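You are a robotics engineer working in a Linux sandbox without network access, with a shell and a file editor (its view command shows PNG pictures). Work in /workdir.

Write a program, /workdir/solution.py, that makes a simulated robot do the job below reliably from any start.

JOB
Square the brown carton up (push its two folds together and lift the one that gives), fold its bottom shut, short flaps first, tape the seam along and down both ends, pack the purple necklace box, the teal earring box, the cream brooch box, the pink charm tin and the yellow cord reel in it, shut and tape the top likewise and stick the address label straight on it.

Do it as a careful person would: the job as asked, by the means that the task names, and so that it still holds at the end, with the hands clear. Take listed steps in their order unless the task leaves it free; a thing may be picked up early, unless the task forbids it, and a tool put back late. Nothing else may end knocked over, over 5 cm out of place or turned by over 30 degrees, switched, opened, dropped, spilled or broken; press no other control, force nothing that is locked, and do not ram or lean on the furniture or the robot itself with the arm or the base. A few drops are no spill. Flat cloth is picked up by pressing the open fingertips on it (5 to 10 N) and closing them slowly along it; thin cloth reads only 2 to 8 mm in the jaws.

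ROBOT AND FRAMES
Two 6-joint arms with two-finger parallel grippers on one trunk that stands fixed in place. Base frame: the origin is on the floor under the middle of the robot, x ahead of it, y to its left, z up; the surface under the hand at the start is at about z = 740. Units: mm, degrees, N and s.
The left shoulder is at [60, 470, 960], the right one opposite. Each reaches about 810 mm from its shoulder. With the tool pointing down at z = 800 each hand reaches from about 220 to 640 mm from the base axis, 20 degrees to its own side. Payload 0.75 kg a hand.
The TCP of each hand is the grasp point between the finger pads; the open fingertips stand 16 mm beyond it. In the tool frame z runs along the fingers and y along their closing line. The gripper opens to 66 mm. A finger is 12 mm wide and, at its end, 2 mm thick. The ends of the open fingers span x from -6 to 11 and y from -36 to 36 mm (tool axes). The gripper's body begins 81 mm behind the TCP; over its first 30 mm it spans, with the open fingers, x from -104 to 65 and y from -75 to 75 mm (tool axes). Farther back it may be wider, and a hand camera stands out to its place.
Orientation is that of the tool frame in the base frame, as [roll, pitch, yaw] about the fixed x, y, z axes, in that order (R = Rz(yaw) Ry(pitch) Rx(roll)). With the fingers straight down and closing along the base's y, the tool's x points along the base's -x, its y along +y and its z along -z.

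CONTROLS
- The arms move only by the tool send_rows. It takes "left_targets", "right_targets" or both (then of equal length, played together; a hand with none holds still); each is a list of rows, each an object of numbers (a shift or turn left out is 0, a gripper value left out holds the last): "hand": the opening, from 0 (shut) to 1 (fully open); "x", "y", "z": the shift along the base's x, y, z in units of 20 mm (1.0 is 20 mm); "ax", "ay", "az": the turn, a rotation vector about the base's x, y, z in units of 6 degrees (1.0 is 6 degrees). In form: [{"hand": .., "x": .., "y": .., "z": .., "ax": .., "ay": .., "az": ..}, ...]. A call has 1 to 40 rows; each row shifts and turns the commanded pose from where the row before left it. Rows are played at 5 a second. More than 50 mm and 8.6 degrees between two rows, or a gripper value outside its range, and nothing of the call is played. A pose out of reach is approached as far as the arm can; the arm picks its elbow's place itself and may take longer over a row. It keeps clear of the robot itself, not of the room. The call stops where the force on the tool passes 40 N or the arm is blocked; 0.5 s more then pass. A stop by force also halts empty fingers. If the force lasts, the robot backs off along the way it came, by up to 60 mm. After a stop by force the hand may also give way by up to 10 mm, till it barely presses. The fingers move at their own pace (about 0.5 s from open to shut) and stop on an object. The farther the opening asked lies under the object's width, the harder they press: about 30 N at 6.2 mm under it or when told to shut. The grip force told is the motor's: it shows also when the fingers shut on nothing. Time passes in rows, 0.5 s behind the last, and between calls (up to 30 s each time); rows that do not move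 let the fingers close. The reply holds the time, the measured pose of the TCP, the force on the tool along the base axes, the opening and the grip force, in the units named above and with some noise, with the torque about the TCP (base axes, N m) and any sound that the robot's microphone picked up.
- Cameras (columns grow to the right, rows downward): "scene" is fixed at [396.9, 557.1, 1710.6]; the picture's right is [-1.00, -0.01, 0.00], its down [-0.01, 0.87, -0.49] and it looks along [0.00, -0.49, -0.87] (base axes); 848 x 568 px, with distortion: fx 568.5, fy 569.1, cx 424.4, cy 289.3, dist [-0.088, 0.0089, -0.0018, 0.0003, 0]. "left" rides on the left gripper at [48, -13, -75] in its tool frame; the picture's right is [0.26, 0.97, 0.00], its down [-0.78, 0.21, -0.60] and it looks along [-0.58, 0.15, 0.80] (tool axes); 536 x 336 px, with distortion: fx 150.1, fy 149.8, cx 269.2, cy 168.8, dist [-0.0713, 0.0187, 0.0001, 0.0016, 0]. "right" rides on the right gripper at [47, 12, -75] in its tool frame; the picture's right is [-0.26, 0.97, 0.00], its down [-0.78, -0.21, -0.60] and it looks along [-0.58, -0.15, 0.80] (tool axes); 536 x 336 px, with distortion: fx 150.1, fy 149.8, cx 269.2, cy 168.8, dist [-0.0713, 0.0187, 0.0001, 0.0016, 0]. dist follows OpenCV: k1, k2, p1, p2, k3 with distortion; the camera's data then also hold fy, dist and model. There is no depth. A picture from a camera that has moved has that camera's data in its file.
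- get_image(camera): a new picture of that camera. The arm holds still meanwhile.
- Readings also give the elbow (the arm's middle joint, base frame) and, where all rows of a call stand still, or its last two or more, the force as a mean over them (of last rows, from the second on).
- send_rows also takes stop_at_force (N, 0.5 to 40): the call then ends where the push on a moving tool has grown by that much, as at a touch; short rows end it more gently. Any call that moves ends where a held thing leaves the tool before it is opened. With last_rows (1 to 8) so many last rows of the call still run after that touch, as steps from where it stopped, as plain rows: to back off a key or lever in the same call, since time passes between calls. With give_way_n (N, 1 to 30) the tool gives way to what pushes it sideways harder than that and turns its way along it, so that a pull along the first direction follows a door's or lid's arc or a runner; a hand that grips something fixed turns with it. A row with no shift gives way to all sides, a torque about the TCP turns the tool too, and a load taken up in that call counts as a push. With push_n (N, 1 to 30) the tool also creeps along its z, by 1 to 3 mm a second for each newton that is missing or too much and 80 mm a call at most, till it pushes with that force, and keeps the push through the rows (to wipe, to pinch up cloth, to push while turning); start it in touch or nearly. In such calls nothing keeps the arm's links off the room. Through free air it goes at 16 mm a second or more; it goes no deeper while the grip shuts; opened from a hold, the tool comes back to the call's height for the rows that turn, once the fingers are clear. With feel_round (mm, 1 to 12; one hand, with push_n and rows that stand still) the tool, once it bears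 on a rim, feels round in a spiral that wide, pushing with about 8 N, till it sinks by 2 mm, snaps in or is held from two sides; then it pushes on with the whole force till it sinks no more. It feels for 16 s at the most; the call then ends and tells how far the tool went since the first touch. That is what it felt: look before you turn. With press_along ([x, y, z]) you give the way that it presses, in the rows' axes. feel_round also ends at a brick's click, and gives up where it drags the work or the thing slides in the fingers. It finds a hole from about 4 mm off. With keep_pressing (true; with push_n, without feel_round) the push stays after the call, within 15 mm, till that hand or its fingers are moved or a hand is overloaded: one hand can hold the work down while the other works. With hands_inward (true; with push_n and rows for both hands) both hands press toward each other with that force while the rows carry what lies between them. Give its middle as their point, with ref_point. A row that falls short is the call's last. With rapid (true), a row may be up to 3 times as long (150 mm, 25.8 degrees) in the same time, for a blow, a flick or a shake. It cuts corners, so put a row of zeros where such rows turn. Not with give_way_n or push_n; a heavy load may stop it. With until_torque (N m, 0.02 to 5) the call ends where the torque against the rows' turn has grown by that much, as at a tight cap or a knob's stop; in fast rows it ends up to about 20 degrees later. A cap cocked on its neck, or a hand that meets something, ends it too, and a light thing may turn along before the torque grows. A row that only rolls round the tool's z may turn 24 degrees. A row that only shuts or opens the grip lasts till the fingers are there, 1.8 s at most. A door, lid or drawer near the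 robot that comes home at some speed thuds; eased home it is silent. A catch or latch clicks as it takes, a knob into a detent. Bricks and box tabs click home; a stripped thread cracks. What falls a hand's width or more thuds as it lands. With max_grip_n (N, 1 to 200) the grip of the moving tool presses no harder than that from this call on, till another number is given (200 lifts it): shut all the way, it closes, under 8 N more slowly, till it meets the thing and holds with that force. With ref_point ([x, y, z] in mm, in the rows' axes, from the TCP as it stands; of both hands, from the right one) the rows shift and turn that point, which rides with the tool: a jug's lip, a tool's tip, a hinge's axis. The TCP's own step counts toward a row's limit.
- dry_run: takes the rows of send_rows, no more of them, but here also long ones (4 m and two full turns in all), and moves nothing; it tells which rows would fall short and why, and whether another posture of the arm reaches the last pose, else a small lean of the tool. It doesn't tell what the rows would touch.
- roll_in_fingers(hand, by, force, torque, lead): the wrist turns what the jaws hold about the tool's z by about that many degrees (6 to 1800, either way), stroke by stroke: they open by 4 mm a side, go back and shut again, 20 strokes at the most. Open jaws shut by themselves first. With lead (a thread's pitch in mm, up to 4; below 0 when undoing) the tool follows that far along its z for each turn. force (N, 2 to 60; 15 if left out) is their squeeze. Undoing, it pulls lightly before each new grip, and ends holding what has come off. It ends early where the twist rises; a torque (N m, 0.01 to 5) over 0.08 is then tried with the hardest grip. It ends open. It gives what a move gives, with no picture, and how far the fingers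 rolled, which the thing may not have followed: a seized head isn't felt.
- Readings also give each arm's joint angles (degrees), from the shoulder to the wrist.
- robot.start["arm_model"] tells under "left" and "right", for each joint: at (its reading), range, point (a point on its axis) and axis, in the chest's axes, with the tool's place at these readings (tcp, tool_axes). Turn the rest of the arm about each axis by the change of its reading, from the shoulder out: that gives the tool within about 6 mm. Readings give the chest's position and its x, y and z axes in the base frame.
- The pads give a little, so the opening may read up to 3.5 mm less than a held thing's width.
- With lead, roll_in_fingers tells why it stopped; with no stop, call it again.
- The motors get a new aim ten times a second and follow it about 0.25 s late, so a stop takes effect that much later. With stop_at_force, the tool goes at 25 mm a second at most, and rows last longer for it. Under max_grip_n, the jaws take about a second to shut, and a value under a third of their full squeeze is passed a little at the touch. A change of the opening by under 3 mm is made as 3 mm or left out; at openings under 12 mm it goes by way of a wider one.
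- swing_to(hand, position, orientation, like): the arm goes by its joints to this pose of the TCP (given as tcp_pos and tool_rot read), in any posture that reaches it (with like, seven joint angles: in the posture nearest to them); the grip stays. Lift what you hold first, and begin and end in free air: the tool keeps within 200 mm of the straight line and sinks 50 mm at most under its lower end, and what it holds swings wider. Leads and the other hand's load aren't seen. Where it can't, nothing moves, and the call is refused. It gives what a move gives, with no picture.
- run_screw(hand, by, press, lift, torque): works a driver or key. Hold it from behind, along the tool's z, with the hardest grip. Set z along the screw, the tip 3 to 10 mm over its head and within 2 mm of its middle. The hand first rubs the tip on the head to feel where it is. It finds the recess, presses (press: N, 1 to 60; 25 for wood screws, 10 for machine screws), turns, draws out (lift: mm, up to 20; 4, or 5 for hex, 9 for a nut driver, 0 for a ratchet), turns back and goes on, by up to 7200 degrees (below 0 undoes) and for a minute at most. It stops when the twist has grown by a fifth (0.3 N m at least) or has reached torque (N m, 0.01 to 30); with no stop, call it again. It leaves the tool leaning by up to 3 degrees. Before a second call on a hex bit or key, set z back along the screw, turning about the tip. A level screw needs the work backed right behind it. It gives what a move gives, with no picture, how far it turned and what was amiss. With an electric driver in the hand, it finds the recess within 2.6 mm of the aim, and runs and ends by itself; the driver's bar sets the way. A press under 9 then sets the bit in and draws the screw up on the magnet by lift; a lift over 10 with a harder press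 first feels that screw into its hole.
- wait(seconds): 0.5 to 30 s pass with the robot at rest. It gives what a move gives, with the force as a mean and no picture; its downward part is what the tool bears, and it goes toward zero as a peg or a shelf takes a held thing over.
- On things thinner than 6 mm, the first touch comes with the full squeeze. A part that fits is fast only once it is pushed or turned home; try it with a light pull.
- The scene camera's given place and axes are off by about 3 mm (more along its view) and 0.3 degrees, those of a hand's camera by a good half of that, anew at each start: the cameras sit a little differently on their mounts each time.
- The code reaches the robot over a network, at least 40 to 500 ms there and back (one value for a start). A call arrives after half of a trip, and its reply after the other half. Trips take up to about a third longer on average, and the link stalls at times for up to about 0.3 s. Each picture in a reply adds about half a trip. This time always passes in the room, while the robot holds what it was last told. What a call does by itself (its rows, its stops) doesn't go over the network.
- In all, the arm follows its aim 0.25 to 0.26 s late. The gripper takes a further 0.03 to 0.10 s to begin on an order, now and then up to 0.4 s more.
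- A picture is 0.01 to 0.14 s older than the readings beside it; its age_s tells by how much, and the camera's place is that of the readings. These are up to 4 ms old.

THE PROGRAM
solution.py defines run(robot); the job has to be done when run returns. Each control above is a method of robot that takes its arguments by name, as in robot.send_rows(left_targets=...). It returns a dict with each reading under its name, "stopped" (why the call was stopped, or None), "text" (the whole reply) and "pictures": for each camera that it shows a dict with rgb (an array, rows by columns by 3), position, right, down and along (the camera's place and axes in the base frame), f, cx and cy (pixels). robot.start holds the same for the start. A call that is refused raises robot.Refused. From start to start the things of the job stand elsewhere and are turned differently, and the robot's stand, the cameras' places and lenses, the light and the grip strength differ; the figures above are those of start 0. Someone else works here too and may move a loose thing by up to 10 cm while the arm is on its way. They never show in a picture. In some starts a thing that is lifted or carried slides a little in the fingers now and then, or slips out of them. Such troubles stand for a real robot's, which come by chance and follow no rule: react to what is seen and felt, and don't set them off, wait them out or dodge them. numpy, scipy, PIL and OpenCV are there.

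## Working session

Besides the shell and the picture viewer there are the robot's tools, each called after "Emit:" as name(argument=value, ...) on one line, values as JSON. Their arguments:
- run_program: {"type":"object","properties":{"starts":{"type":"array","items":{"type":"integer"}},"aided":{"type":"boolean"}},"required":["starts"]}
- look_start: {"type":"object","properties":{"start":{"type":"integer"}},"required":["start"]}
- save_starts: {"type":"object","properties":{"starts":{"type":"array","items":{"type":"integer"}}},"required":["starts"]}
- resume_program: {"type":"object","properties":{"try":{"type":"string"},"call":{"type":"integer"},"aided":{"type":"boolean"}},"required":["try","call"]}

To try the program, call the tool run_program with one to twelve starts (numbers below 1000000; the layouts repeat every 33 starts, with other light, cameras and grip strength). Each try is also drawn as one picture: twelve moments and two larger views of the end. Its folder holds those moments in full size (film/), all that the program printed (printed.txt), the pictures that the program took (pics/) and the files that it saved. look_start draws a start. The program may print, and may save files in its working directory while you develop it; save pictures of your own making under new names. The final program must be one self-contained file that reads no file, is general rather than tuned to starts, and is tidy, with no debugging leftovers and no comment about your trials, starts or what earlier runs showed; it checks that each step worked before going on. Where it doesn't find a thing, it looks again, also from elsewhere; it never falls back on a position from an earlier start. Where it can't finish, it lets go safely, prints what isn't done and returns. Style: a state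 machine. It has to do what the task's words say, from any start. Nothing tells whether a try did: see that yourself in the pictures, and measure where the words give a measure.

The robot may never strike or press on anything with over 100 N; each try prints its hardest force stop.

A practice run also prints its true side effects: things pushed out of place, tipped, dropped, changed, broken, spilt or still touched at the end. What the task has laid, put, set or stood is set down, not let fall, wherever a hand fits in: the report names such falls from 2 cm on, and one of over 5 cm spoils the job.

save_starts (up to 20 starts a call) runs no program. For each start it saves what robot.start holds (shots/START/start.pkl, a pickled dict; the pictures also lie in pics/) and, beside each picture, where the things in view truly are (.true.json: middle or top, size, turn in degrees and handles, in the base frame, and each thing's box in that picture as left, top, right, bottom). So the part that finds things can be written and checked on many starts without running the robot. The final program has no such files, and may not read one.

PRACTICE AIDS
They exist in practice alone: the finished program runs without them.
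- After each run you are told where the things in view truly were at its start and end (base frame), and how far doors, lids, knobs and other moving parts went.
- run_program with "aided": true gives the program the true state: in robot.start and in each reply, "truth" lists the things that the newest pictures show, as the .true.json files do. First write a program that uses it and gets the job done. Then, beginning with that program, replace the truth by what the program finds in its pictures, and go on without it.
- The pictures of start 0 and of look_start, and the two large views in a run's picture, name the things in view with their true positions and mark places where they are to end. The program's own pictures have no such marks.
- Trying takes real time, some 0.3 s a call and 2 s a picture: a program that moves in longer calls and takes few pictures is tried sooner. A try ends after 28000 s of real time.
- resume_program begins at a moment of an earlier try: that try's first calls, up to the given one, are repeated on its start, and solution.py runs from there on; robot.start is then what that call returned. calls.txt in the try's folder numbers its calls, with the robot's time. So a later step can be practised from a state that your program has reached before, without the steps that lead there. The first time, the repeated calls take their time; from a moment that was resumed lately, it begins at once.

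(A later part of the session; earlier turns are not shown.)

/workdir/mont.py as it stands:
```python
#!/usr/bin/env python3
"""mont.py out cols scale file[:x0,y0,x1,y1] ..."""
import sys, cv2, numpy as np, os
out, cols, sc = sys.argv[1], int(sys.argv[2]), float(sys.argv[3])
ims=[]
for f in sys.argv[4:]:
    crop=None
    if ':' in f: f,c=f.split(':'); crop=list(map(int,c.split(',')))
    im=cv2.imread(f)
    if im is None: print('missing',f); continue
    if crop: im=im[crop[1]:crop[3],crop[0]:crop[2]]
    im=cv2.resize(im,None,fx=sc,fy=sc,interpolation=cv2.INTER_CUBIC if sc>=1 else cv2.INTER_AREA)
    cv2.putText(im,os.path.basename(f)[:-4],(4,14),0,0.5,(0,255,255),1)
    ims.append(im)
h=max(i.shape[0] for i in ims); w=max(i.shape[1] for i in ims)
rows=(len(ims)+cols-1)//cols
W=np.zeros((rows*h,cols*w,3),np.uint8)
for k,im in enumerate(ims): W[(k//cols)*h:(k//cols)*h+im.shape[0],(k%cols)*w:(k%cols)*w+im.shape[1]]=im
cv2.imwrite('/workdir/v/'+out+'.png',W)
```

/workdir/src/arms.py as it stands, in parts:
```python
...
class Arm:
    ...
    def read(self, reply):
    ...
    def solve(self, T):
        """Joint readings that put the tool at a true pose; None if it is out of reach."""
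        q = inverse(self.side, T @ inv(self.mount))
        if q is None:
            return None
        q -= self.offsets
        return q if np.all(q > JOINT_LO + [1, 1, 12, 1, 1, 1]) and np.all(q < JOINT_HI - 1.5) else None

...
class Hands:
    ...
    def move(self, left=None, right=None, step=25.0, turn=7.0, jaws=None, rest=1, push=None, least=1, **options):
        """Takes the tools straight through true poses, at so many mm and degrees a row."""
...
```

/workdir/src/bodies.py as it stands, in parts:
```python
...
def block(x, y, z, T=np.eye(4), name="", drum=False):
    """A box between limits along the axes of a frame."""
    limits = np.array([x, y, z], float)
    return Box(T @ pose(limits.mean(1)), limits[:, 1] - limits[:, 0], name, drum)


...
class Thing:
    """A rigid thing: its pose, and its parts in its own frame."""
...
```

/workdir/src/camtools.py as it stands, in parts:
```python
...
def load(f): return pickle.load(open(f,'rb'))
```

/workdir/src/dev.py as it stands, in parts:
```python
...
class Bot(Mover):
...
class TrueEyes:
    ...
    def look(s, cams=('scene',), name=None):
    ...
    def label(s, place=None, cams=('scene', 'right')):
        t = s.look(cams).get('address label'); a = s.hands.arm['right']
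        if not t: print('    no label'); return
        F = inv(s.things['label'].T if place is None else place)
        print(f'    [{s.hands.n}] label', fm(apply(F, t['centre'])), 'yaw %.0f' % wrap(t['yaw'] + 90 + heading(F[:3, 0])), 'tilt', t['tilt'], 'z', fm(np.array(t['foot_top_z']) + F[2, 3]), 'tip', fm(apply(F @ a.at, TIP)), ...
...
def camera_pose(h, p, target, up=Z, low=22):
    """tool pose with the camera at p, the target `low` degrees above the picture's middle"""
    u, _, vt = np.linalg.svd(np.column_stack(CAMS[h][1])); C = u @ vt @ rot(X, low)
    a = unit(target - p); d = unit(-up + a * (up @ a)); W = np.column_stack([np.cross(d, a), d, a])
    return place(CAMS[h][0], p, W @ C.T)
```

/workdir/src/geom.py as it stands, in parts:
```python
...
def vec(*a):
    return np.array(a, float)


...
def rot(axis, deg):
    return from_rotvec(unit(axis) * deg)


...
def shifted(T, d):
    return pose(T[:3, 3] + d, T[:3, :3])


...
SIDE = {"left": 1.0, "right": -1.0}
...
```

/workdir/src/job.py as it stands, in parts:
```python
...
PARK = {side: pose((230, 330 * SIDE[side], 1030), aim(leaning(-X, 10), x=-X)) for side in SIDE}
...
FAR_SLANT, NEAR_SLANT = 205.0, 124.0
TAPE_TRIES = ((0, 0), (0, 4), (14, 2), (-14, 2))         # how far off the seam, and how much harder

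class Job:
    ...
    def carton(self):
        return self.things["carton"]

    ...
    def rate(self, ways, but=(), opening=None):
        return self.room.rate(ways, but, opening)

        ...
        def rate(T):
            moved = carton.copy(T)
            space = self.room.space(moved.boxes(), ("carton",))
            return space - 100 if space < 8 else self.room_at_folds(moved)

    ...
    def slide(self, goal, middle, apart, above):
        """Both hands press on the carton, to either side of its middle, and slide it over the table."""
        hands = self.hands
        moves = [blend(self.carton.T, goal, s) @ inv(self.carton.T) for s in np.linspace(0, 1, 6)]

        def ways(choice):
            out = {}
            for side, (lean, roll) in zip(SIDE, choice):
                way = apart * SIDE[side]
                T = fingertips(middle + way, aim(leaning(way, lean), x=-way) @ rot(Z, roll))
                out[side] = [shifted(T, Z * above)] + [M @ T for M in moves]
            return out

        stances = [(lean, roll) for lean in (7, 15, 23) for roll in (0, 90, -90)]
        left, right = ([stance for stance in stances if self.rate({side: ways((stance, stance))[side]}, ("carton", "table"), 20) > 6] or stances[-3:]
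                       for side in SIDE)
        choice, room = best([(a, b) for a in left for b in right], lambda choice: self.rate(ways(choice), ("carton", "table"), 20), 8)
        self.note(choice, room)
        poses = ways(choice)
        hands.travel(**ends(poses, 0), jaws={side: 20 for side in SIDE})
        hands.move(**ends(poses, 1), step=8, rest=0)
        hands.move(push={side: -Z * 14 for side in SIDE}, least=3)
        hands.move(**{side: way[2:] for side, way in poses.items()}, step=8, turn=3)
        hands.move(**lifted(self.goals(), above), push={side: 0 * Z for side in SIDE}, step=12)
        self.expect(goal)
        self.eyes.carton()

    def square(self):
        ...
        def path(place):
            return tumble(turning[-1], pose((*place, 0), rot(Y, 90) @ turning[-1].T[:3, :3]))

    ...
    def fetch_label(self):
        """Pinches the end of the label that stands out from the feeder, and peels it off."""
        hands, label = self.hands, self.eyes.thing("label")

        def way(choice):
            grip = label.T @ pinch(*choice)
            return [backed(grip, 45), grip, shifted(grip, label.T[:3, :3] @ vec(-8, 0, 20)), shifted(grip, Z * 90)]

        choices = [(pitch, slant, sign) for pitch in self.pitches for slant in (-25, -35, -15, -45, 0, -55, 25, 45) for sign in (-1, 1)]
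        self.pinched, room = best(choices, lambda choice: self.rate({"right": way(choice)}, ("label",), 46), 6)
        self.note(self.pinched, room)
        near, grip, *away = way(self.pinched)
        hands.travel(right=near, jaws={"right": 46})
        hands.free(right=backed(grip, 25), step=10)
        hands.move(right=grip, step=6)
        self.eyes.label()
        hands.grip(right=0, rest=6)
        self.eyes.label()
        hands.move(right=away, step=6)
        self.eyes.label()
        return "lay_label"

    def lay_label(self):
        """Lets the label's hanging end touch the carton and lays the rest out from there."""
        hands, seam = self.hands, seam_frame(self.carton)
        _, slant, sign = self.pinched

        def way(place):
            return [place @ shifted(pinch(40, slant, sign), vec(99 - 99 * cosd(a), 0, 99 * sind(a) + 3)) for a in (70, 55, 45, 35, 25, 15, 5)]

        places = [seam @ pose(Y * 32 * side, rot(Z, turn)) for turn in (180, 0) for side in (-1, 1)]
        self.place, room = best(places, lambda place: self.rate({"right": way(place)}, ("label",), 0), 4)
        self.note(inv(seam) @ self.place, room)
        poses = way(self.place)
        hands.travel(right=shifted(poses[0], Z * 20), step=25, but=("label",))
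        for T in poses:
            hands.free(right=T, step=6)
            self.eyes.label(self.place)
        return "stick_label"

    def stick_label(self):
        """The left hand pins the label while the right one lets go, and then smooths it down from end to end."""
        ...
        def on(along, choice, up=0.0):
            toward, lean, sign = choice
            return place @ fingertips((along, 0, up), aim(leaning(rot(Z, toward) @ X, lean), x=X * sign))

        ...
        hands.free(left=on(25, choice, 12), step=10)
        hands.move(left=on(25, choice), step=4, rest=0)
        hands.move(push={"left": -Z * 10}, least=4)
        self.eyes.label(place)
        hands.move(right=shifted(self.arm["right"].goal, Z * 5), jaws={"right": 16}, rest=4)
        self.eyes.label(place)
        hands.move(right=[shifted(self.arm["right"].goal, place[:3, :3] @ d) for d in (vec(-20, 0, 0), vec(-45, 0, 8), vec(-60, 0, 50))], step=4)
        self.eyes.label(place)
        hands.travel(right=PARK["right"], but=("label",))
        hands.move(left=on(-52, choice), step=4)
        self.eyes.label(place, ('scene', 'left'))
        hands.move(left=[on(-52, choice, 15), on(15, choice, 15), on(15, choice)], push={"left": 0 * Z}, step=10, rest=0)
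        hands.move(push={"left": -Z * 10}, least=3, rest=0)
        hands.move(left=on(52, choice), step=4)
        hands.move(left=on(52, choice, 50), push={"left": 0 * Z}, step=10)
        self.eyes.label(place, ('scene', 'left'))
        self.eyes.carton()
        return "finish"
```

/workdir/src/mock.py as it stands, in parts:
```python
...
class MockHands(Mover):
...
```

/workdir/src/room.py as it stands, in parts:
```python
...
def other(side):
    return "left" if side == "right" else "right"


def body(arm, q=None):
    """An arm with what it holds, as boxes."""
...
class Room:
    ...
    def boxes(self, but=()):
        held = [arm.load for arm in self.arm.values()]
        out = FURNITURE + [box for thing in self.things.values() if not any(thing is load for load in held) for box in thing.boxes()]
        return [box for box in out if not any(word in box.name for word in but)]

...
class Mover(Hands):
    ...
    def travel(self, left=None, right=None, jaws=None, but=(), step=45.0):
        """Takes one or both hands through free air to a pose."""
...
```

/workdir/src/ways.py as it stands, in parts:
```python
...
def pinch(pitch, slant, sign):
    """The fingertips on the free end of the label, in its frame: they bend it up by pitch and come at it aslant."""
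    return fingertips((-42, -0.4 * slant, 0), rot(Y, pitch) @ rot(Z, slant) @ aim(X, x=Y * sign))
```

Emit:
resume_program(try="085_start0", call=446, aided=true)

```text
start 0: the program ran to its end; ended at 982 s after 24 calls; force stops 0; side effects: none; picture: runs/086_start0/film.png
truly, at the start (base frame, mm): brown carton middle [484.0, 89.0, 742.0], turned -87.0 degrees; purple necklace box middle [355.0, 327.0, 765.0], turned 92.0 degrees; teal earring box middle [459.0, 288.0, 767.0], turned 92.0 degrees; cream brooch box middle [451.0, 381.0, 766.0], turned 92.0 degrees; pink charm tin middle [558.0, 296.0, 768.0], turned 95.0 degrees; yellow cord reel middle [551.0, 390.0, 769.0], turned 95.0 degrees; address label middle [405.0, -452.0, 815.0], turned -93.0 degrees; brown carton back bottom flap middle [402.0, -65.0, 751.0], turned to 0.0 degrees (shut 90.0, open 0.0); brown carton back wall middle [491.0, -61.0, 751.0], turned to 178.0 degrees (shut 90.0, open 0.0); brown carton front bottom flap middle [396.0, 85.0, 742.0], turned to 0.0 degrees (shut 90.0, open 0.0); brown carton left bottom flap middle [398.0, 120.0, 748.0], turned to 0.0 degrees (shut 90.0, open 0.0); brown carton back top flap middle [580.0, -57.0, 751.0], turned to 0.0 degrees (shut 90.0, open 0.0); brown carton left wall middle [483.0, 124.0, 748.0], turned to 2.0 degrees (shut 90.0, open 0.0); red tape gun middle [450.0, -293.0, 769.0], turned -3.0 degrees; grey project board middle [460.0, 336.0, 745.0], turned 95.0 degrees; brown carton front top flap middle [573.0, 92.0, 742.0], turned to 0.0 degrees (shut 90.0, open 0.0)
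truly, at the end (base frame, mm): brown carton middle [352.0, -124.0, 792.0], turned 143.0 degrees; address label middle [368.0, -93.0, 846.0], turned 54.0 degrees; brown carton right top flap middle [337.0, -15.0, 836.0], turned to 94.8 degrees (shut 90.0, open 0.0); brown carton front top flap middle [375.0, -93.0, 843.0], turned to 90.4 degrees (shut 90.0, open 0.0); brown carton right wall middle [306.0, 7.0, 792.0], turned to 87.4 degrees (shut 90.0, open 0.0); brown carton back top flap middle [416.0, -28.0, 843.0], turned to 90.3 degrees (shut 90.0, open 0.0); brown carton back wall middle [439.0, 3.0, 792.0], turned to 92.6 degrees (shut 90.0, open 0.0); brown carton left top flap middle [454.0, -106.0, 836.0], turned to 94.3 degrees (shut 90.0, open 0.0); brown carton left wall middle [485.0, -127.0, 792.0], turned to 87.4 degrees (shut 90.0, open 0.0); label feeder middle [431.0, -453.0, 777.0], turned -93.0 degrees; red tape gun middle [451.0, -293.0, 769.0], turned -4.0 degrees; grey project board middle [460.0, 336.0, 745.0], turned 95.0 degrees
truly, parts that move: brown carton back bottom flap turns from 90 (shut) to 0 (open) degrees: 0 at the start, 0 to 0 on the way, 0 at the end; brown carton back wall turns from 90 (shut) to 0 (open) degrees: 178 at the start, 92.6 to 178 on the way, 92.6 at the end; brown carton front bottom flap turns from 90 (shut) to 0 (open) degrees: 0 at the start, 0 to 0 on the way, 0 at the end; brown carton left bottom flap turns from 90 (shut) to 0 (open) degrees: 0 at the start, 0 to 0 on the way, 0 at the end; brown carton back top flap turns from 90 (shut) to 0 (open) degrees: 0 at the start, 0 to 90.4 on the way, 90.3 at the end; brown carton left wall turns from 90 (shut) to 0 (open) degrees: 2 at the start, 2 to 87.4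 on the way, 87.4 at the end; brown carton front top flap turns from 90 (shut) to 0 (open) degrees: 0 at the start, 0 to 90.4 on the way, 90.4 at the end; brown carton left top flap turns from 90 (shut) to 0 (open) degrees: 94.4 at the start, 94.3 to 94.4 on the way, 94.3 at the end
    [446] (0, 22, 1) 4.3
    [452] label 8,8,11 yaw 0 tilt 0 z -1,23 tip -42,9,14 j 0.3 {}
    [455] label 5,9,6 yaw -1 tilt 0 z -1,14 tip -42,14,10 j 16.3 {}
    [458] label 4,10,1 yaw -1 tilt 0 z -1,2 tip -102,11,59 j 16.3 {}
    [462] label -70,12,1 yaw 1 tilt 0 z -1,2 tip -57,293,163 j 16.3 {}
    [468] label -34,17,1 yaw -2 tilt 0 z -1,2 tip -57,293,163 j 16.3 {}
    [469]  c=395,-60,792 x=0.80,-0.60,-0.00 z=0.00,-0.00,1.00 th=87.4 B=90,90,90,90 T=90,94,90,95 off 39/2
[470] t=982 finish
```

```bash
cd /workdir; python3 mont.py m 3 1.3 runs/086_start0/0455r.png runs/086_start0/0458r.png runs/086_start0/0468l.png runs/086_start0/0457s.png:250,120,650,420 runs/086_start0/0461s.png:250,120,650,420 runs/086_start0/0469s.png:250,120,650,420
```

```text
(no output)
```

View /workdir/v/m.png

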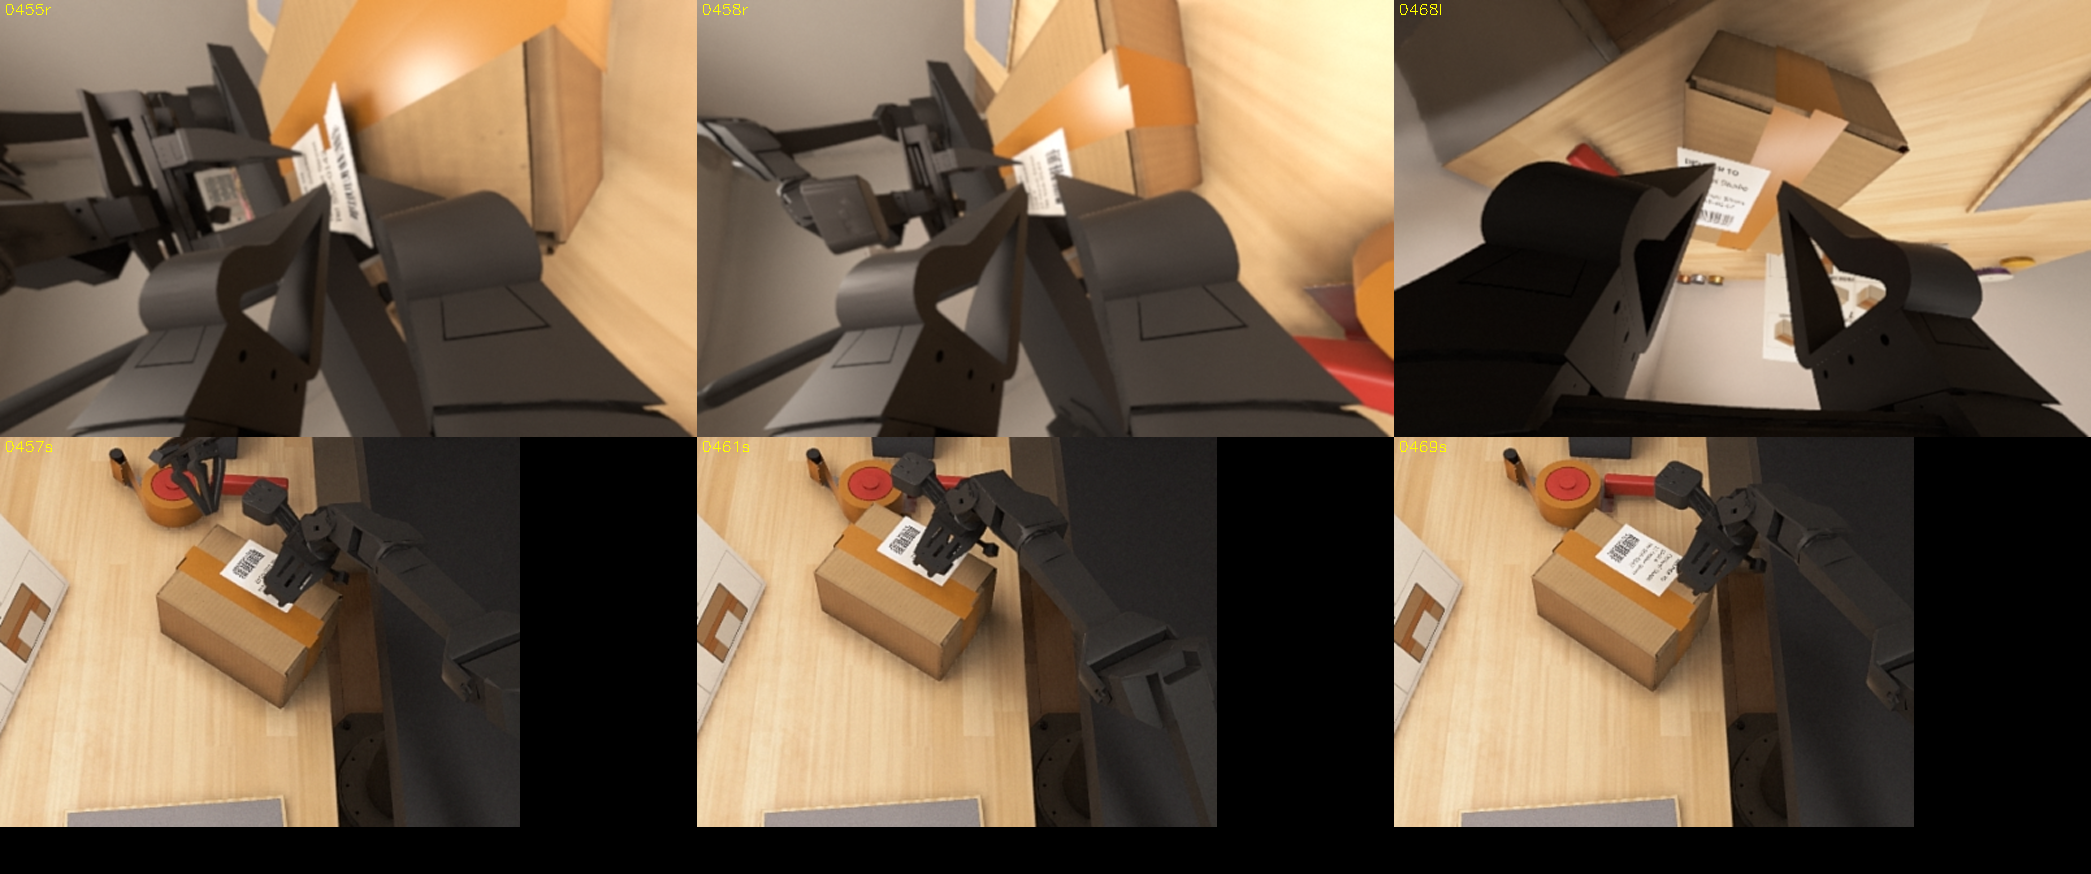

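```bash
cd /workdir; python3 - <<'E'
s=open('src/job.py').read()
a=s.index('        hands.travel(right=PARK["right"], but=("label",))'); b=s.index('        self.eyes.carton()\n        return "finish"')
s=s[:a]+'''        hands.travel(right=PARK["right"], but=("label",))
        for along in DABS:
            hands.move(left=shifted(self.arm["left"].goal, Z * 12), push={"left": 0 * Z}, step=6, rest=0)
            hands.move(left=[on(along, choice, 12), on(along, choice)], step=10, rest=0)
            hands.move(push={"left": -Z * 12}, least=3)
        hands.move(left=shifted(self.arm["left"].goal, Z * 50), push={"left": 0 * Z}, step=10)
        self.eyes.label(place, ('scene', 'left'))
'''+s[b:]
s=s.replace("TAPE_TRIES =","DABS = (47, 9, -9, -28, -47)\nTAPE_TRIES =").replace("self.pitches","(45, 55, 62, 70)").replace("Y * 32 * side","Y * 26 * side")
open('src/job.py','w').write(s)
E
ls shots | tr '\n' ' '; python3 - <<'E'
import pickle,os,numpy as np
np.set_printoptions(precision=0,suppress=True)
for n in sorted(map(int,os.listdir('/workdir/shots'))):
    p=pickle.load(open(f'/workdir/shots/{n}/start.pkl','rb'))['pictures']; s=p['scene']
    print(n,np.array(s['position']),s['rgb'].shape[:2],round(s['f']),round(p['left']['f']),p['left']['rgb'].shape[:2],end=' | ' if n%2==0 else '\n')
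E
python3 mont.py m 4 0.58 $(for i in $(seq 0 15); do cp shots/$i/pics/000_scene.png v/s$i.png; echo v/s$i.png; done)
```

```text
0 1 10 11 12 13 14 15 16 17 18 19 2 20 21 22 23 24 25 26 27 28 29 3 30 31 32 33 34 35 36 37 38 39 4 5 6 7 8 9 0 [ 397.  557. 1711.] (568, 848) 568 150 (336, 536) | 1 [ -41.  225. 2154.] (568, 848) 708 150 (336, 536)
2 [-104. 1396. 1954.] (568, 848) 708 150 (336, 536) | 3 [-534. 1652. 2057.] (568, 848) 708 150 (336, 536)
4 [ -93.  866. 1537.] (568, 848) 708 150 (336, 536) | 5 [ 185.  722. 2018.] (568, 848) 708 150 (336, 536)
6 [ -55. 1290. 1972.] (568, 848) 708 150 (336, 536) | 7 [ -11.  417. 1628.] (568, 848) 708 150 (336, 536)
8 [-153.  578. 1947.] (568, 848) 708 150 (336, 536) | 9 [ 144.  764. 1407.] (568, 848) 643 150 (336, 536)
10 [  15.   85. 2179.] (568, 848) 708 150 (336, 536) | 11 [-434. 1712. 2058.] (568, 848) 708 150 (336, 536)
12 [ 160. 1090. 1649.] (568, 848) 708 150 (336, 536) | 13 [ -63.  585. 1824.] (568, 848) 559 150 (336, 536)
14 [ 129.  612. 1721.] (568, 848) 519 150 (336, 536) | 15 [ -70. -324. 1731.] (568, 848) 586 150 (336, 536)
16 [ 268.  810. 1388.] (568, 848) 701 150 (336, 536) | 17 [-170.  838. 2287.] (568, 848) 708 150 (336, 536)
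18 [ -95. 1172. 2054.] (568, 848) 708 150 (336, 536) | 19 [ 102.  992. 1722.] (568, 848) 708 150 (336, 536)
20 [  -0.  804. 1816.] (568, 848) 708 150 (336, 536) | 21 [ -13.  655. 1975.] (568, 848) 708 150 (336, 536)
22 [ 111.  699. 1495.] (568, 848) 608 150 (336, 536) | 23 [   0.  -54. 2130.] (568, 848) 708 150 (336, 536)
24 [ 163.  735. 1429.] (568, 848) 604 150 (336, 536) | 25 [ -51.  705. 1755.] (568, 848) 708 150 (336, 536)
26 [-422.  878. 2121.] (568, 848) 708 150 (336, 536) | 27 [-445.  850. 2113.] (568, 848) 708 150 (336, 536)
28 [ 263.  647. 1639.] (568, 848) 566 150 (336, 536) | 29 [ 497.  817. 1394.] (568, 848) 585 150 (336, 536)
30 [-602.  902. 1978.] (568, 848) 708 150 (336, 536) | 31 [ 421.  891. 1444.] (568, 848) 620 150 (336, 536)
32 [ 107.  590. 1630.] (568, 848) 541 150 (336, 536) | 33 [ 361. 1131. 1575.] (568, 848) 708 150 (336, 536)
34 [-364.  918. 2162.] (568, 848) 708 150 (336, 536) | 35 [ 162. 1174. 1667.] (568, 848) 708 150 (336, 536)
36 [ 176.  784. 1434.] (568, 848) 665 150 (336, 536) | 37 [ 115.  837. 1696.] (568, 848) 708 150 (336, 536)
38 [ -91. 1047. 2194.] (568, 848) 708 150 (336, 536) | 39 [-193.  705. 1889.] (568, 848) 708 150 (336, 536)
```

View /workdir/v/m.png

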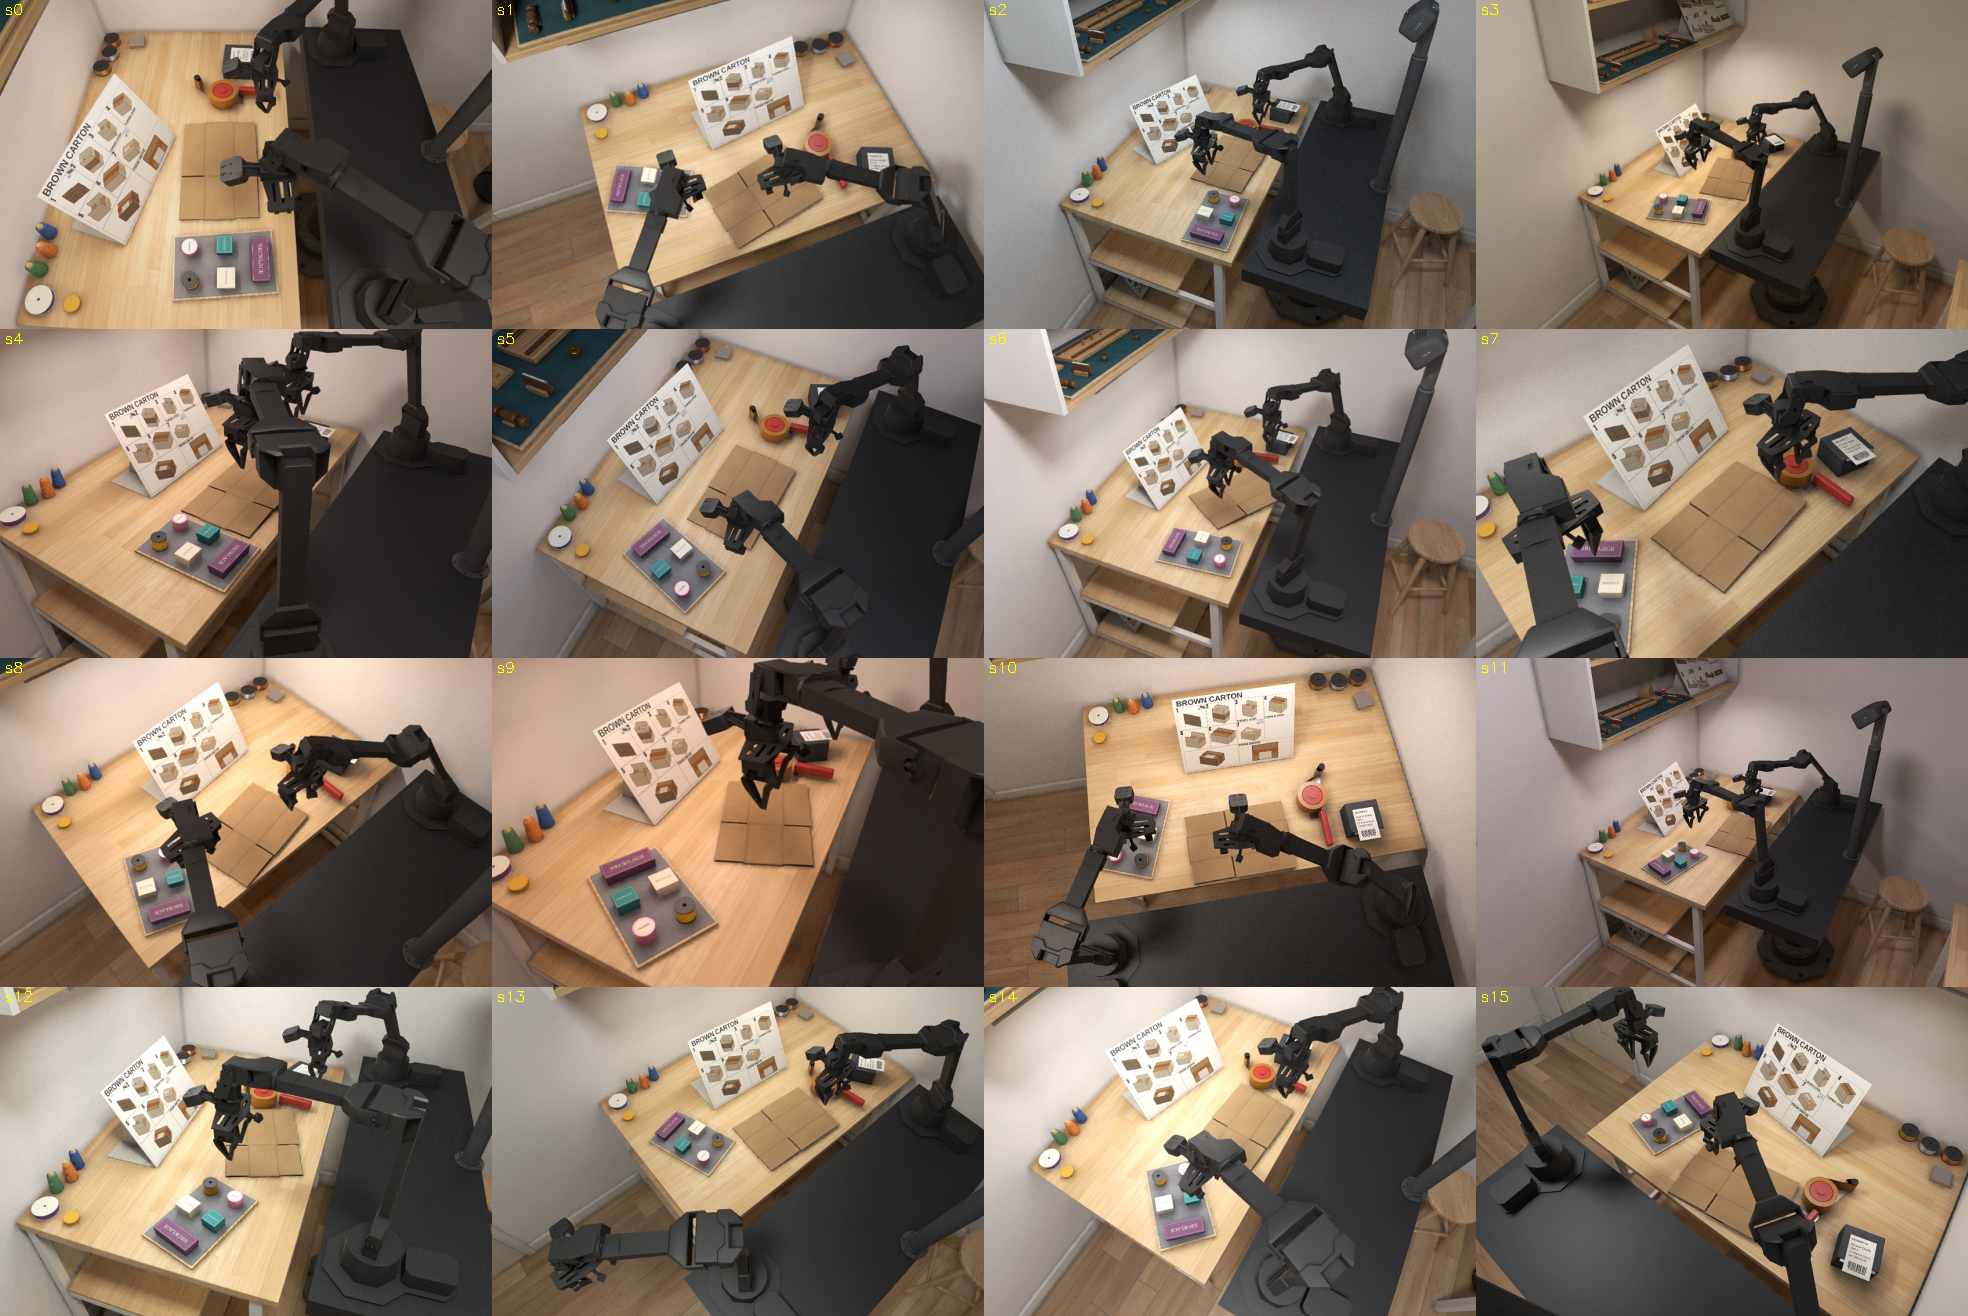

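```bash
cd /workdir; cat src/vision0.py; python3 - <<'E'
import pickle
d=pickle.load(open('/workdir/shots/4/start.pkl','rb'))
print(d.keys()); p=d['pictures']['left']; print({k:v for k,v in p.items() if k!='rgb'})
E
cat > exp/g1.py <<'E'
from dev import *
def poses(hands, side, n, seed):
    rng=np.random.default_rng(seed); out=[]; room=hands.room; s=SIDE[side]
    while len(out)<n:
        p=vec(rng.uniform(180,560), s*rng.uniform(-120,520), rng.uniform(940,1180))
        t=vec(rng.uniform(350,600), np.clip(p[1]*0.6+rng.uniform(-250,250),-450,400), 740)
        T=camera_pose(side,p,t,rot(Z,rng.uniform(0,360))@X)
        if room.rate({side:[T]},boxes=room.boxes()+body(hands.arm[other(side)],hands.arm[other(side)].solve(PARK[other(side)])),opening=66)>28: out.append(T)
    order=[out.pop()]
    A=hands.arm[side]
    while out:
        k=min(range(len(out)),key=lambda i:np.linalg.norm((A.solve(out[i])-A.solve(order[-1]))*LEVER)); order.append(out.pop(k))
    return order
def run(robot):
    hands=Bot(robot); eyes=TrueEyes(hands)
    hands.room.things['all']=Thing('all',np.eye(4),[block((235,700),(-700,540),(740,835))])
    hands.travel(**PARK); eyes.look(('scene','left','right'))
    for side in SIDE:
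        for T in poses(hands,side,28,1):
            try: hands.travel(**{side:T})
            except Trouble as e: print(e); continue
            hands.move(**{side:T},rest=2); eyes.look((side,))
        hands.travel(**{side:PARK[side]})
    eyes.look(('scene',))
E
cat > solution.py <<'E'
import sys; sys.path[:0]=['/workdir/src','/workdir/exp']
from g1 import *
E
cd exp; python3 - <<'E'
import sys; sys.path[:0]=['/workdir/src','/workdir/exp']
from g1 import *
from mock import *
hands = MockHands(pickle.load(open(f'/workdir/shots/0/start.pkl', 'rb')))
hands.room.things['all']=Thing('all',np.eye(4),[block((235,700),(-700,540),(740,835))])
t=time.time(); hands.travel(**PARK)
for side in SIDE:
    P=poses(hands,side,28,1); Q=np.array([hands.arm[side].solve(T) for T in P]); print(Q.min(0),Q.max(0))
    for T in P: hands.travel(**{side:T})
    hands.travel(**{side:PARK[side]})
print(time.time()-t,hands.rows/5,hands.worst)
E
```

```text
from geom import *

FINGER = np.array([[x, y, z] for z, xs, ys in ((16, (-4, 9), (0, 2)), (-36, (-27, 23), (3, 24)), (-75, (-27, 23), (5, 26)))
                   for x in xs for y in ys], float)


def finger_points(opening):
    return [(FINGER + [0, opening / 2, 0]) * [1, s, 1] for s in (1, -1)]


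class View:
    """One picture with its lens, its place and the pixels that the robot hides."""

    def __init__(self, picture):
        self.rgb = np.ascontiguousarray(picture["rgb"], np.uint8)
        self.f = vec(picture["f"], picture.get("fy", picture["f"]))
        self.c = vec(picture["cx"], picture["cy"])
        self.dist = np.array(picture.get("dist", np.zeros(5)), float)
        u, _, vt = np.linalg.svd(np.column_stack([picture["right"], picture["down"], picture["along"]]))
        self.T = pose(picture["position"], u @ vt)
        self.h, self.w = self.rgb.shape[:2]
        self.free = np.ones((self.h, self.w), np.uint8)
        self.lab = cv2.GaussianBlur(cv2.cvtColor(self.rgb.astype(np.float32) / 255, cv2.COLOR_RGB2Lab), (0, 0), 0.6)

    def project(self, P, T=None):
        Q = apply(inv(self.T if T is None else T), P)
        z = np.maximum(Q[..., 2], 1.0)
        x, y = Q[..., 0] / z, Q[..., 1] / z
        k1, k2, p1, p2, k3 = self.dist
        r = np.minimum(x * x + y * y, 5.0)
        g = 1 + r * (k1 + r * (k2 + r * k3))
        return np.stack([x * g + 2 * p1 * x * y + p2 * (r + 2 * x * x), y * g + p1 * (r + 2 * y * y) + 2 * p2 * x * y], -1) * self.f + self.c

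    def rays(self, uv, T=None):
        K = np.array([[self.f[0], 0, self.c[0]], [0, self.f[1], self.c[1]], [0, 0, 1]])
        n = cv2.undistortPointsIter(np.asarray(uv, float).reshape(-1, 1, 2), K, self.dist, None, None, (3, 40, 1e-8))
        return np.column_stack([n.reshape(-1, 2), np.ones(len(n))]) @ (self.T if T is None else T)[:3, :3].T

    def on_level(self, uv, z):
        d = self.rays(uv)
        return self.T[:3, 3] + d * ((z - self.T[2, 3]) / d[:, 2])[:, None]

    def sees(self, uv, margin=3):
        u, v = np.round(np.clip(uv, -1e4, 1e4)).astype(int).T
        ok = (u >= margin) & (v >= margin) & (u < self.w - margin) & (v < self.h - margin)
        ok[ok] = self.free[v[ok], u[ok]] > 0
        return ok

    def sample(self, uv, image=None):
        uv = np.asarray(uv, np.float32)
        flat = uv.reshape(-1, uv.shape[-2], 2)
        out = cv2.remap(self.lab if image is None else image, flat[..., 0], flat[..., 1], cv2.INTER_LINEAR, borderMode=cv2.BORDER_REPLICATE)
        return out.reshape(uv.shape[:-1] + out.shape[2:])

    def profiles(self, uv, normal, reach, step=0.5):
        """Colour gradient across each edge point, from -reach to reach pixels."""
        s = np.arange(-reach - 1, reach + 1 + step / 2, step)
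        along = normal[:, ::-1] * [1, -1]
        line = uv[:, None] + normal[:, None] * s[None, :, None]
        colour = sum(self.sample(line + along[:, None] * k) for k in (-2, -1, 0, 1, 2)) / 5
        k = int(round(1 / step))
        return s[k:-k], (colour[:, 2 * k:] - colour[:, :-2 * k]) / 2
dict_keys(['stopped', 'text', 't', 'left_tcp_pos', 'left_tool_rot', 'left_force', 'left_torque', 'left_finger_gap', 'left_gripper_force', 'left_joint angles', 'left_elbow', 'right_tcp_pos', 'right_tool_rot', 'right_force', 'right_torque', 'right_finger_gap', 'right_gripper_force', 'right_joint angles', 'right_elbow', 'chest position', 'chest axes', 'pictures', 'arm_model'])
{'position': array([ 264. ,  154.6, 1142.5]), 'right': array([-0.256 ,  0.9666,  0.0104]), 'down': array([0.7808, 0.2004, 0.5917]), 'along': array([ 0.5699,  0.1597, -0.8061]), 'f': 150.1, 'cx': 269.2, 'cy': 168.8, 'fy': 149.8, 'dist': array([-0.0713,  0.0187,  0.0001,  0.0016,  0.    ]), 'model': 'radial', 'age_s': 0.042}
[ -45.5  -31.8   68.9  -93.7   36.7 -117.6] [ 89.   31.8 139.5  72.2  92.  142.5]
[ -18.9  -48.6   74.9  -83.2   38.3 -143.4] [ 85.3  31.4 143.3  89.8  93.8 135.6]
1.6341943740844727 148.0 {'ease l': 28.71124409445664, 'jump l': 31.856696552638397, 'self l': 60.0, 'platform l': 20.0, 'wall l': 20.0, 'easel l': 20.0, 'all l': 20.0, 'arms': 60.0, 'ease r': 28.61000088888406, 'jump r': 31.84170704178335, 'self r': 60.0, 'platform r': 20.0, 'wall r': 20.0, 'easel r': 20.0, 'all r': 20.0}
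```

Emit:
run_program(starts=[0,4,13], aided=true)

```text
start 0: the program ran to its end; ended at 319 s after 177 calls; force stops 0; side effects: none; picture: runs/087_start0/film.png
truly, at the start (base frame, mm): brown carton middle [484.0, 89.0, 742.0], turned -87.0 degrees; purple necklace box middle [355.0, 327.0, 765.0], turned 92.0 degrees; teal earring box middle [459.0, 288.0, 767.0], turned 92.0 degrees; cream brooch box middle [451.0, 381.0, 766.0], turned 92.0 degrees; pink charm tin middle [558.0, 296.0, 768.0], turned 95.0 degrees; yellow cord reel middle [551.0, 390.0, 769.0], turned 95.0 degrees; address label middle [405.0, -452.0, 815.0], turned -93.0 degrees; brown carton back bottom flap middle [402.0, -65.0, 751.0], turned to 0.0 degrees (shut 90.0, open 0.0); brown carton back wall middle [491.0, -61.0, 751.0], turned to 178.0 degrees (shut 90.0, open 0.0); brown carton front bottom flap middle [396.0, 85.0, 742.0], turned to 0.0 degrees (shut 90.0, open 0.0); brown carton left bottom flap middle [398.0, 120.0, 748.0], turned to 0.0 degrees (shut 90.0, open 0.0); brown carton back top flap middle [580.0, -57.0, 751.0], turned to 0.0 degrees (shut 90.0, open 0.0); brown carton left wall middle [483.0, 124.0, 748.0], turned to 2.0 degrees (shut 90.0, open 0.0); red tape gun middle [450.0, -293.0, 769.0], turned -3.0 degrees; grey project board middle [460.0, 336.0, 745.0], turned 95.0 degrees; brown carton front top flap middle [573.0, 92.0, 742.0], turned to 0.0 degrees (shut 90.0, open 0.0)
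truly, at the end (base frame, mm): brown carton middle [484.0, 89.0, 742.0], turned -87.0 degrees; purple necklace box middle [355.0, 327.0, 765.0], turned 92.0 degrees; brown carton inside top [440.0, 87.0, 818.0], turned -87.0 degrees; teal earring box middle [459.0, 288.0, 767.0], turned 92.0 degrees; cream brooch box middle [451.0, 381.0, 766.0], turned 92.0 degrees; pink charm tin middle [558.0, 296.0, 768.0], turned 95.0 degrees; yellow cord reel middle [551.0, 390.0, 769.0], turned 95.0 degrees; address label middle [405.0, -452.0, 815.0], turned -93.0 degrees; label feeder middle [431.0, -453.0, 777.0], turned -93.0 degrees; red tape gun middle [450.0, -293.0, 769.0], turned -3.0 degrees; grey project board middle [460.0, 336.0, 745.0], turned 95.0 degrees; brown carton left bottom flap middle [398.0, 120.0, 748.0], turned to 0.0 degrees (shut 90.0, open 0.0); brown carton front bottom flap middle [396.0, 85.0, 742.0], turned to 0.0 degrees (shut 90.0, open 0.0); brown carton back bottom flap middle [402.0, -65.0, 751.0], turned to 0.0 degrees (shut 90.0, open 0.0); brown carton left wall middle [483.0, 124.0, 748.0], turned to 2.0 degrees (shut 90.0, open 0.0)
truly, parts that move: brown carton back bottom flap turns from 90 (shut) to 0 (open) degrees: 0 at the start, 0 to 0 on the way, 0 at the end; brown carton back wall turns from 90 (shut) to 0 (open) degrees: 178 at the start, 178 to 178 on the way, 178 at the end; brown carton front bottom flap turns from 90 (shut) to 0 (open) degrees: 0 at the start, 0 to 0 on the way, 0 at the end; brown carton left bottom flap turns from 90 (shut) to 0 (open) degrees: 0 at the start, 0 to 0 on the way, 0 at the end; brown carton back top flap turns from 90 (shut) to 0 (open) degrees: 0 at the start, 0 to 0 on the way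, 0 at the end; brown carton left wall turns from 90 (shut) to 0 (open) degrees: 2 at the start, 2 to 2 on the way, 2 at the end; brown carton front top flap turns from 90 (shut) to 0 (open) degrees: 0 at the start, 0 to 0 on the way, 0 at the end; brown carton left top flap turns from 90 (shut) to 0 (open) degrees: 0 at the start, 0 to 0 on the way, 0 at the end

start 4: the program ran to its end; ended at 297 s after 177 calls; force stops 0; side effects: none; picture: runs/087_start4/film.png
truly, at the start (base frame, mm): brown carton middle [480.0, -10.0, 742.0], turned -90.0 degrees; purple necklace box middle [348.0, 214.0, 765.0], turned 88.0 degrees; brown carton inside top [435.0, -10.0, 818.0], turned -90.0 degrees; teal earring box middle [449.0, 167.0, 767.0], turned 88.0 degrees; cream brooch box middle [447.0, 261.0, 766.0], turned 88.0 degrees; pink charm tin middle [549.0, 168.0, 768.0], turned 91.0 degrees; yellow cord reel middle [547.0, 262.0, 769.0], turned 91.0 degrees; address label middle [404.0, -510.0, 815.0], turned -90.0 degrees; brown carton back bottom flap middle [391.0, -160.0, 751.0], turned to 0.0 degrees (shut 90.0, open 0.0); brown carton front bottom flap middle [391.0, -10.0, 742.0], turned to 0.0 degrees (shut 90.0, open 0.0); brown carton back wall middle [480.0, -160.0, 751.0], turned to 178.0 degrees (shut 90.0, open 0.0); brown carton left bottom flap middle [395.0, 25.0, 748.0], turned to 0.0 degrees (shut 90.0, open 0.0); grey project board middle [453.0, 215.0, 745.0], turned 91.0 degrees; brown carton left wall middle [480.0, 25.0, 748.0], turned to 2.0 degrees (shut 90.0, open 0.0); brown carton back top flap middle [569.0, -160.0, 751.0], turned to 0.0 degrees (shut 90.0, open 0.0); brown carton front top flap middle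 [569.0, -10.0, 742.0], turned to 0.0 degrees (shut 90.0, open 0.0)
truly, at the end (base frame, mm): brown carton middle [480.0, -10.0, 742.0], turned -90.0 degrees; purple necklace box middle [348.0, 214.0, 765.0], turned 88.0 degrees; brown carton inside top [435.0, -10.0, 818.0], turned -90.0 degrees; teal earring box middle [449.0, 167.0, 767.0], turned 88.0 degrees; cream brooch box middle [447.0, 261.0, 766.0], turned 88.0 degrees; pink charm tin middle [549.0, 168.0, 768.0], turned 91.0 degrees; yellow cord reel middle [547.0, 262.0, 769.0], turned 91.0 degrees; address label middle [404.0, -510.0, 815.0], turned -90.0 degrees; brown carton back bottom flap middle [391.0, -160.0, 751.0], turned to 0.0 degrees (shut 90.0, open 0.0); label feeder middle [430.0, -510.0, 777.0], turned -90.0 degrees; grey project board middle [453.0, 215.0, 745.0], turned 91.0 degrees; red tape gun middle [511.0, -360.0, 769.0], turned 0.0 degrees; brown carton back wall middle [480.0, -160.0, 751.0], turned to 178.0 degrees (shut 90.0, open 0.0); brown carton left bottom flap middle [395.0, 25.0, 748.0], turned to 0.0 degrees (shut 90.0, open 0.0)
truly, parts that move: brown carton back bottom flap turns from 90 (shut) to 0 (open) degrees: 0 at the start, 0 to 0 on the way, 0 at the end; brown carton front bottom flap turns from 90 (shut) to 0 (open) degrees: 0 at the start, 0 to 0 on the way, 0 at the end; brown carton back wall turns from 90 (shut) to 0 (open) degrees: 178 at the start, 178 to 178 on the way, 178 at the end; brown carton left bottom flap turns from 90 (shut) to 0 (open) degrees: 0 at the start, 0 to 0 on the way, 0 at the end; brown carton left wall turns from 90 (shut) to 0 (open) degrees: 2 at the start, 2 to 2 on the way, 2 at the end; brown carton back top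 flap turns from 90 (shut) to 0 (open) degrees: 0 at the start, 0 to 0 on the way, 0 at the end; brown carton front top flap turns from 90 (shut) to 0 (open) degrees: 0 at the start, 0 to 0 on the way, 0 at the end; brown carton left top flap turns from 90 (shut) to 0 (open) degrees: 0 at the start, 0 to 0 on the way, 0 at the end

start 13: the program ran to its end; ended at 315 s after 177 calls; force stops 0; side effects: none; picture: runs/087_start13/film.png
truly, at the start (base frame, mm): brown carton middle [424.0, 11.0, 742.0], turned -93.0 degrees; purple necklace box middle [709.0, 307.0, 765.0], turned -75.0 degrees; brown carton inside top [380.0, 13.0, 818.0], turned -93.0 degrees; teal earring box middle [599.0, 322.0, 767.0], turned -75.0 degrees; cream brooch box middle [628.0, 233.0, 766.0], turned -75.0 degrees; pink charm tin middle [504.0, 292.0, 768.0], turned -72.0 degrees; yellow cord reel middle [533.0, 202.0, 769.0], turned -72.0 degrees; address label middle [393.0, -562.0, 815.0], turned -56.0 degrees; brown carton back bottom flap middle [328.0, -135.0, 751.0], turned to 0.0 degrees (shut 90.0, open 0.0); brown carton front bottom flap middle [336.0, 15.0, 742.0], turned to 0.0 degrees (shut 90.0, open 0.0); brown carton back wall middle [417.0, -139.0, 751.0], turned to 178.0 degrees (shut 90.0, open 0.0); brown carton left bottom flap middle [341.0, 50.0, 748.0], turned to 0.0 degrees (shut 90.0, open 0.0); brown carton left wall middle [426.0, 46.0, 748.0], turned to 2.0 degrees (shut 90.0, open 0.0); brown carton back top flap middle [505.0, -144.0, 751.0], turned to 0.0 degrees (shut 90.0, open 0.0); brown carton front top flap middle [513.0, 6.0, 742.0], turned to 0.0 degrees (shut 90.0, open 0.0); brown carton left top flap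 middle [511.0, 41.0, 748.0], turned to 0.0 degrees (shut 90.0, open 0.0)
truly, at the end (base frame, mm): purple necklace box middle [709.0, 307.0, 765.0], turned -75.0 degrees; brown carton inside top [380.0, 13.0, 818.0], turned -93.0 degrees; teal earring box middle [599.0, 322.0, 767.0], turned -75.0 degrees; cream brooch box middle [628.0, 233.0, 766.0], turned -75.0 degrees; pink charm tin middle [504.0, 292.0, 768.0], turned -72.0 degrees; yellow cord reel middle [533.0, 202.0, 769.0], turned -72.0 degrees; address label middle [393.0, -562.0, 815.0], turned -56.0 degrees; red tape gun middle [431.0, -346.0, 769.0], turned 8.0 degrees; brown carton back bottom flap middle [328.0, -135.0, 751.0], turned to 0.0 degrees (shut 90.0, open 0.0); label feeder middle [414.0, -548.0, 777.0], turned -56.0 degrees; brown carton back wall middle [417.0, -139.0, 751.0], turned to 178.0 degrees (shut 90.0, open 0.0); brown carton left bottom flap middle [341.0, 50.0, 748.0], turned to 0.0 degrees (shut 90.0, open 0.0); brown carton front bottom flap middle [336.0, 15.0, 742.0], turned to 0.0 degrees (shut 90.0, open 0.0); brown carton back top flap middle [505.0, -144.0, 751.0], turned to 0.0 degrees (shut 90.0, open 0.0); brown carton left wall middle [426.0, 46.0, 748.0], turned to 2.0 degrees (shut 90.0, open 0.0)
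truly, parts that move: brown carton back bottom flap turns from 90 (shut) to 0 (open) degrees: 0 at the start, 0 to 0 on the way, 0 at the end; brown carton front bottom flap turns from 90 (shut) to 0 (open) degrees: 0 at the start, 0 to 0 on the way, 0 at the end; brown carton back wall turns from 90 (shut) to 0 (open) degrees: 178 at the start, 178 to 178 on the way, 178 at the end; brown carton left bottom flap turns from 90 (shut) to 0 (open) degrees: 0 at the start, 0 to 0 on the way, 0 at the end; brown carton left wall turns from 90 (shut) to 0 (open) degrees: 2 at the start, 2 to 2 on the way, 2 at the end; brown carton back top flap turns from 90 (shut) to 0 (open) degrees: 0 at the start, 0 to 0 on the way, 0 at the end; brown carton front top flap turns from 90 (shut) to 0 (open) degrees: 0 at the start, 0 to 0 on the way, 0 at the end; brown carton left top flap turns from 90 (shut) to 0 (open) degrees: 0 at the start, 0 to 0 on the way, 0 at the end
```

```bash
cd /workdir
ls runs/087_start4/*.png | head -70 | xargs -n1 basename | tr '\n' ' '; python3 mont.py m 4 0.9 $(ls runs/087_start4/0*l.png | sed -n '1p;5p;12p;20p') $(ls runs/087_start4/0*r.png | sed -n '1p;5p;12p;20p') $(ls runs/087_start13/0*l.png | sed -n '1p;9p') $(ls runs/087_start13/0*r.png | sed -n '1p;9p')
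```

```text
0002s.png 0003l.png 0004r.png 0008l.png 0011l.png 0014l.png 0017l.png 0020l.png 0023l.png 0026l.png 0029l.png 0032l.png 0035l.png 0038l.png 0041l.png 0044l.png 0047l.png 0050l.png 0053l.png 0056l.png 0059l.png 0062l.png 0065l.png 0068l.png 0071l.png 0074l.png 0077l.png 0080l.png 0084l.png 0087l.png 0090l.png 0094r.png 0097r.png 0100r.png 0103r.png 0106r.png 0109r.png 0112r.png 0115r.png 0118r.png 0121r.png 0124r.png 0127r.png 0130r.png 0133r.png 0136r.png 0139r.png 0142r.png 0145r.png 0148r.png 0151r.png 0154r.png 0157r.png 0160r.png 0163r.png 0166r.png 0169r.png 0172r.png 0175r.png 0177s.png film.png 
```

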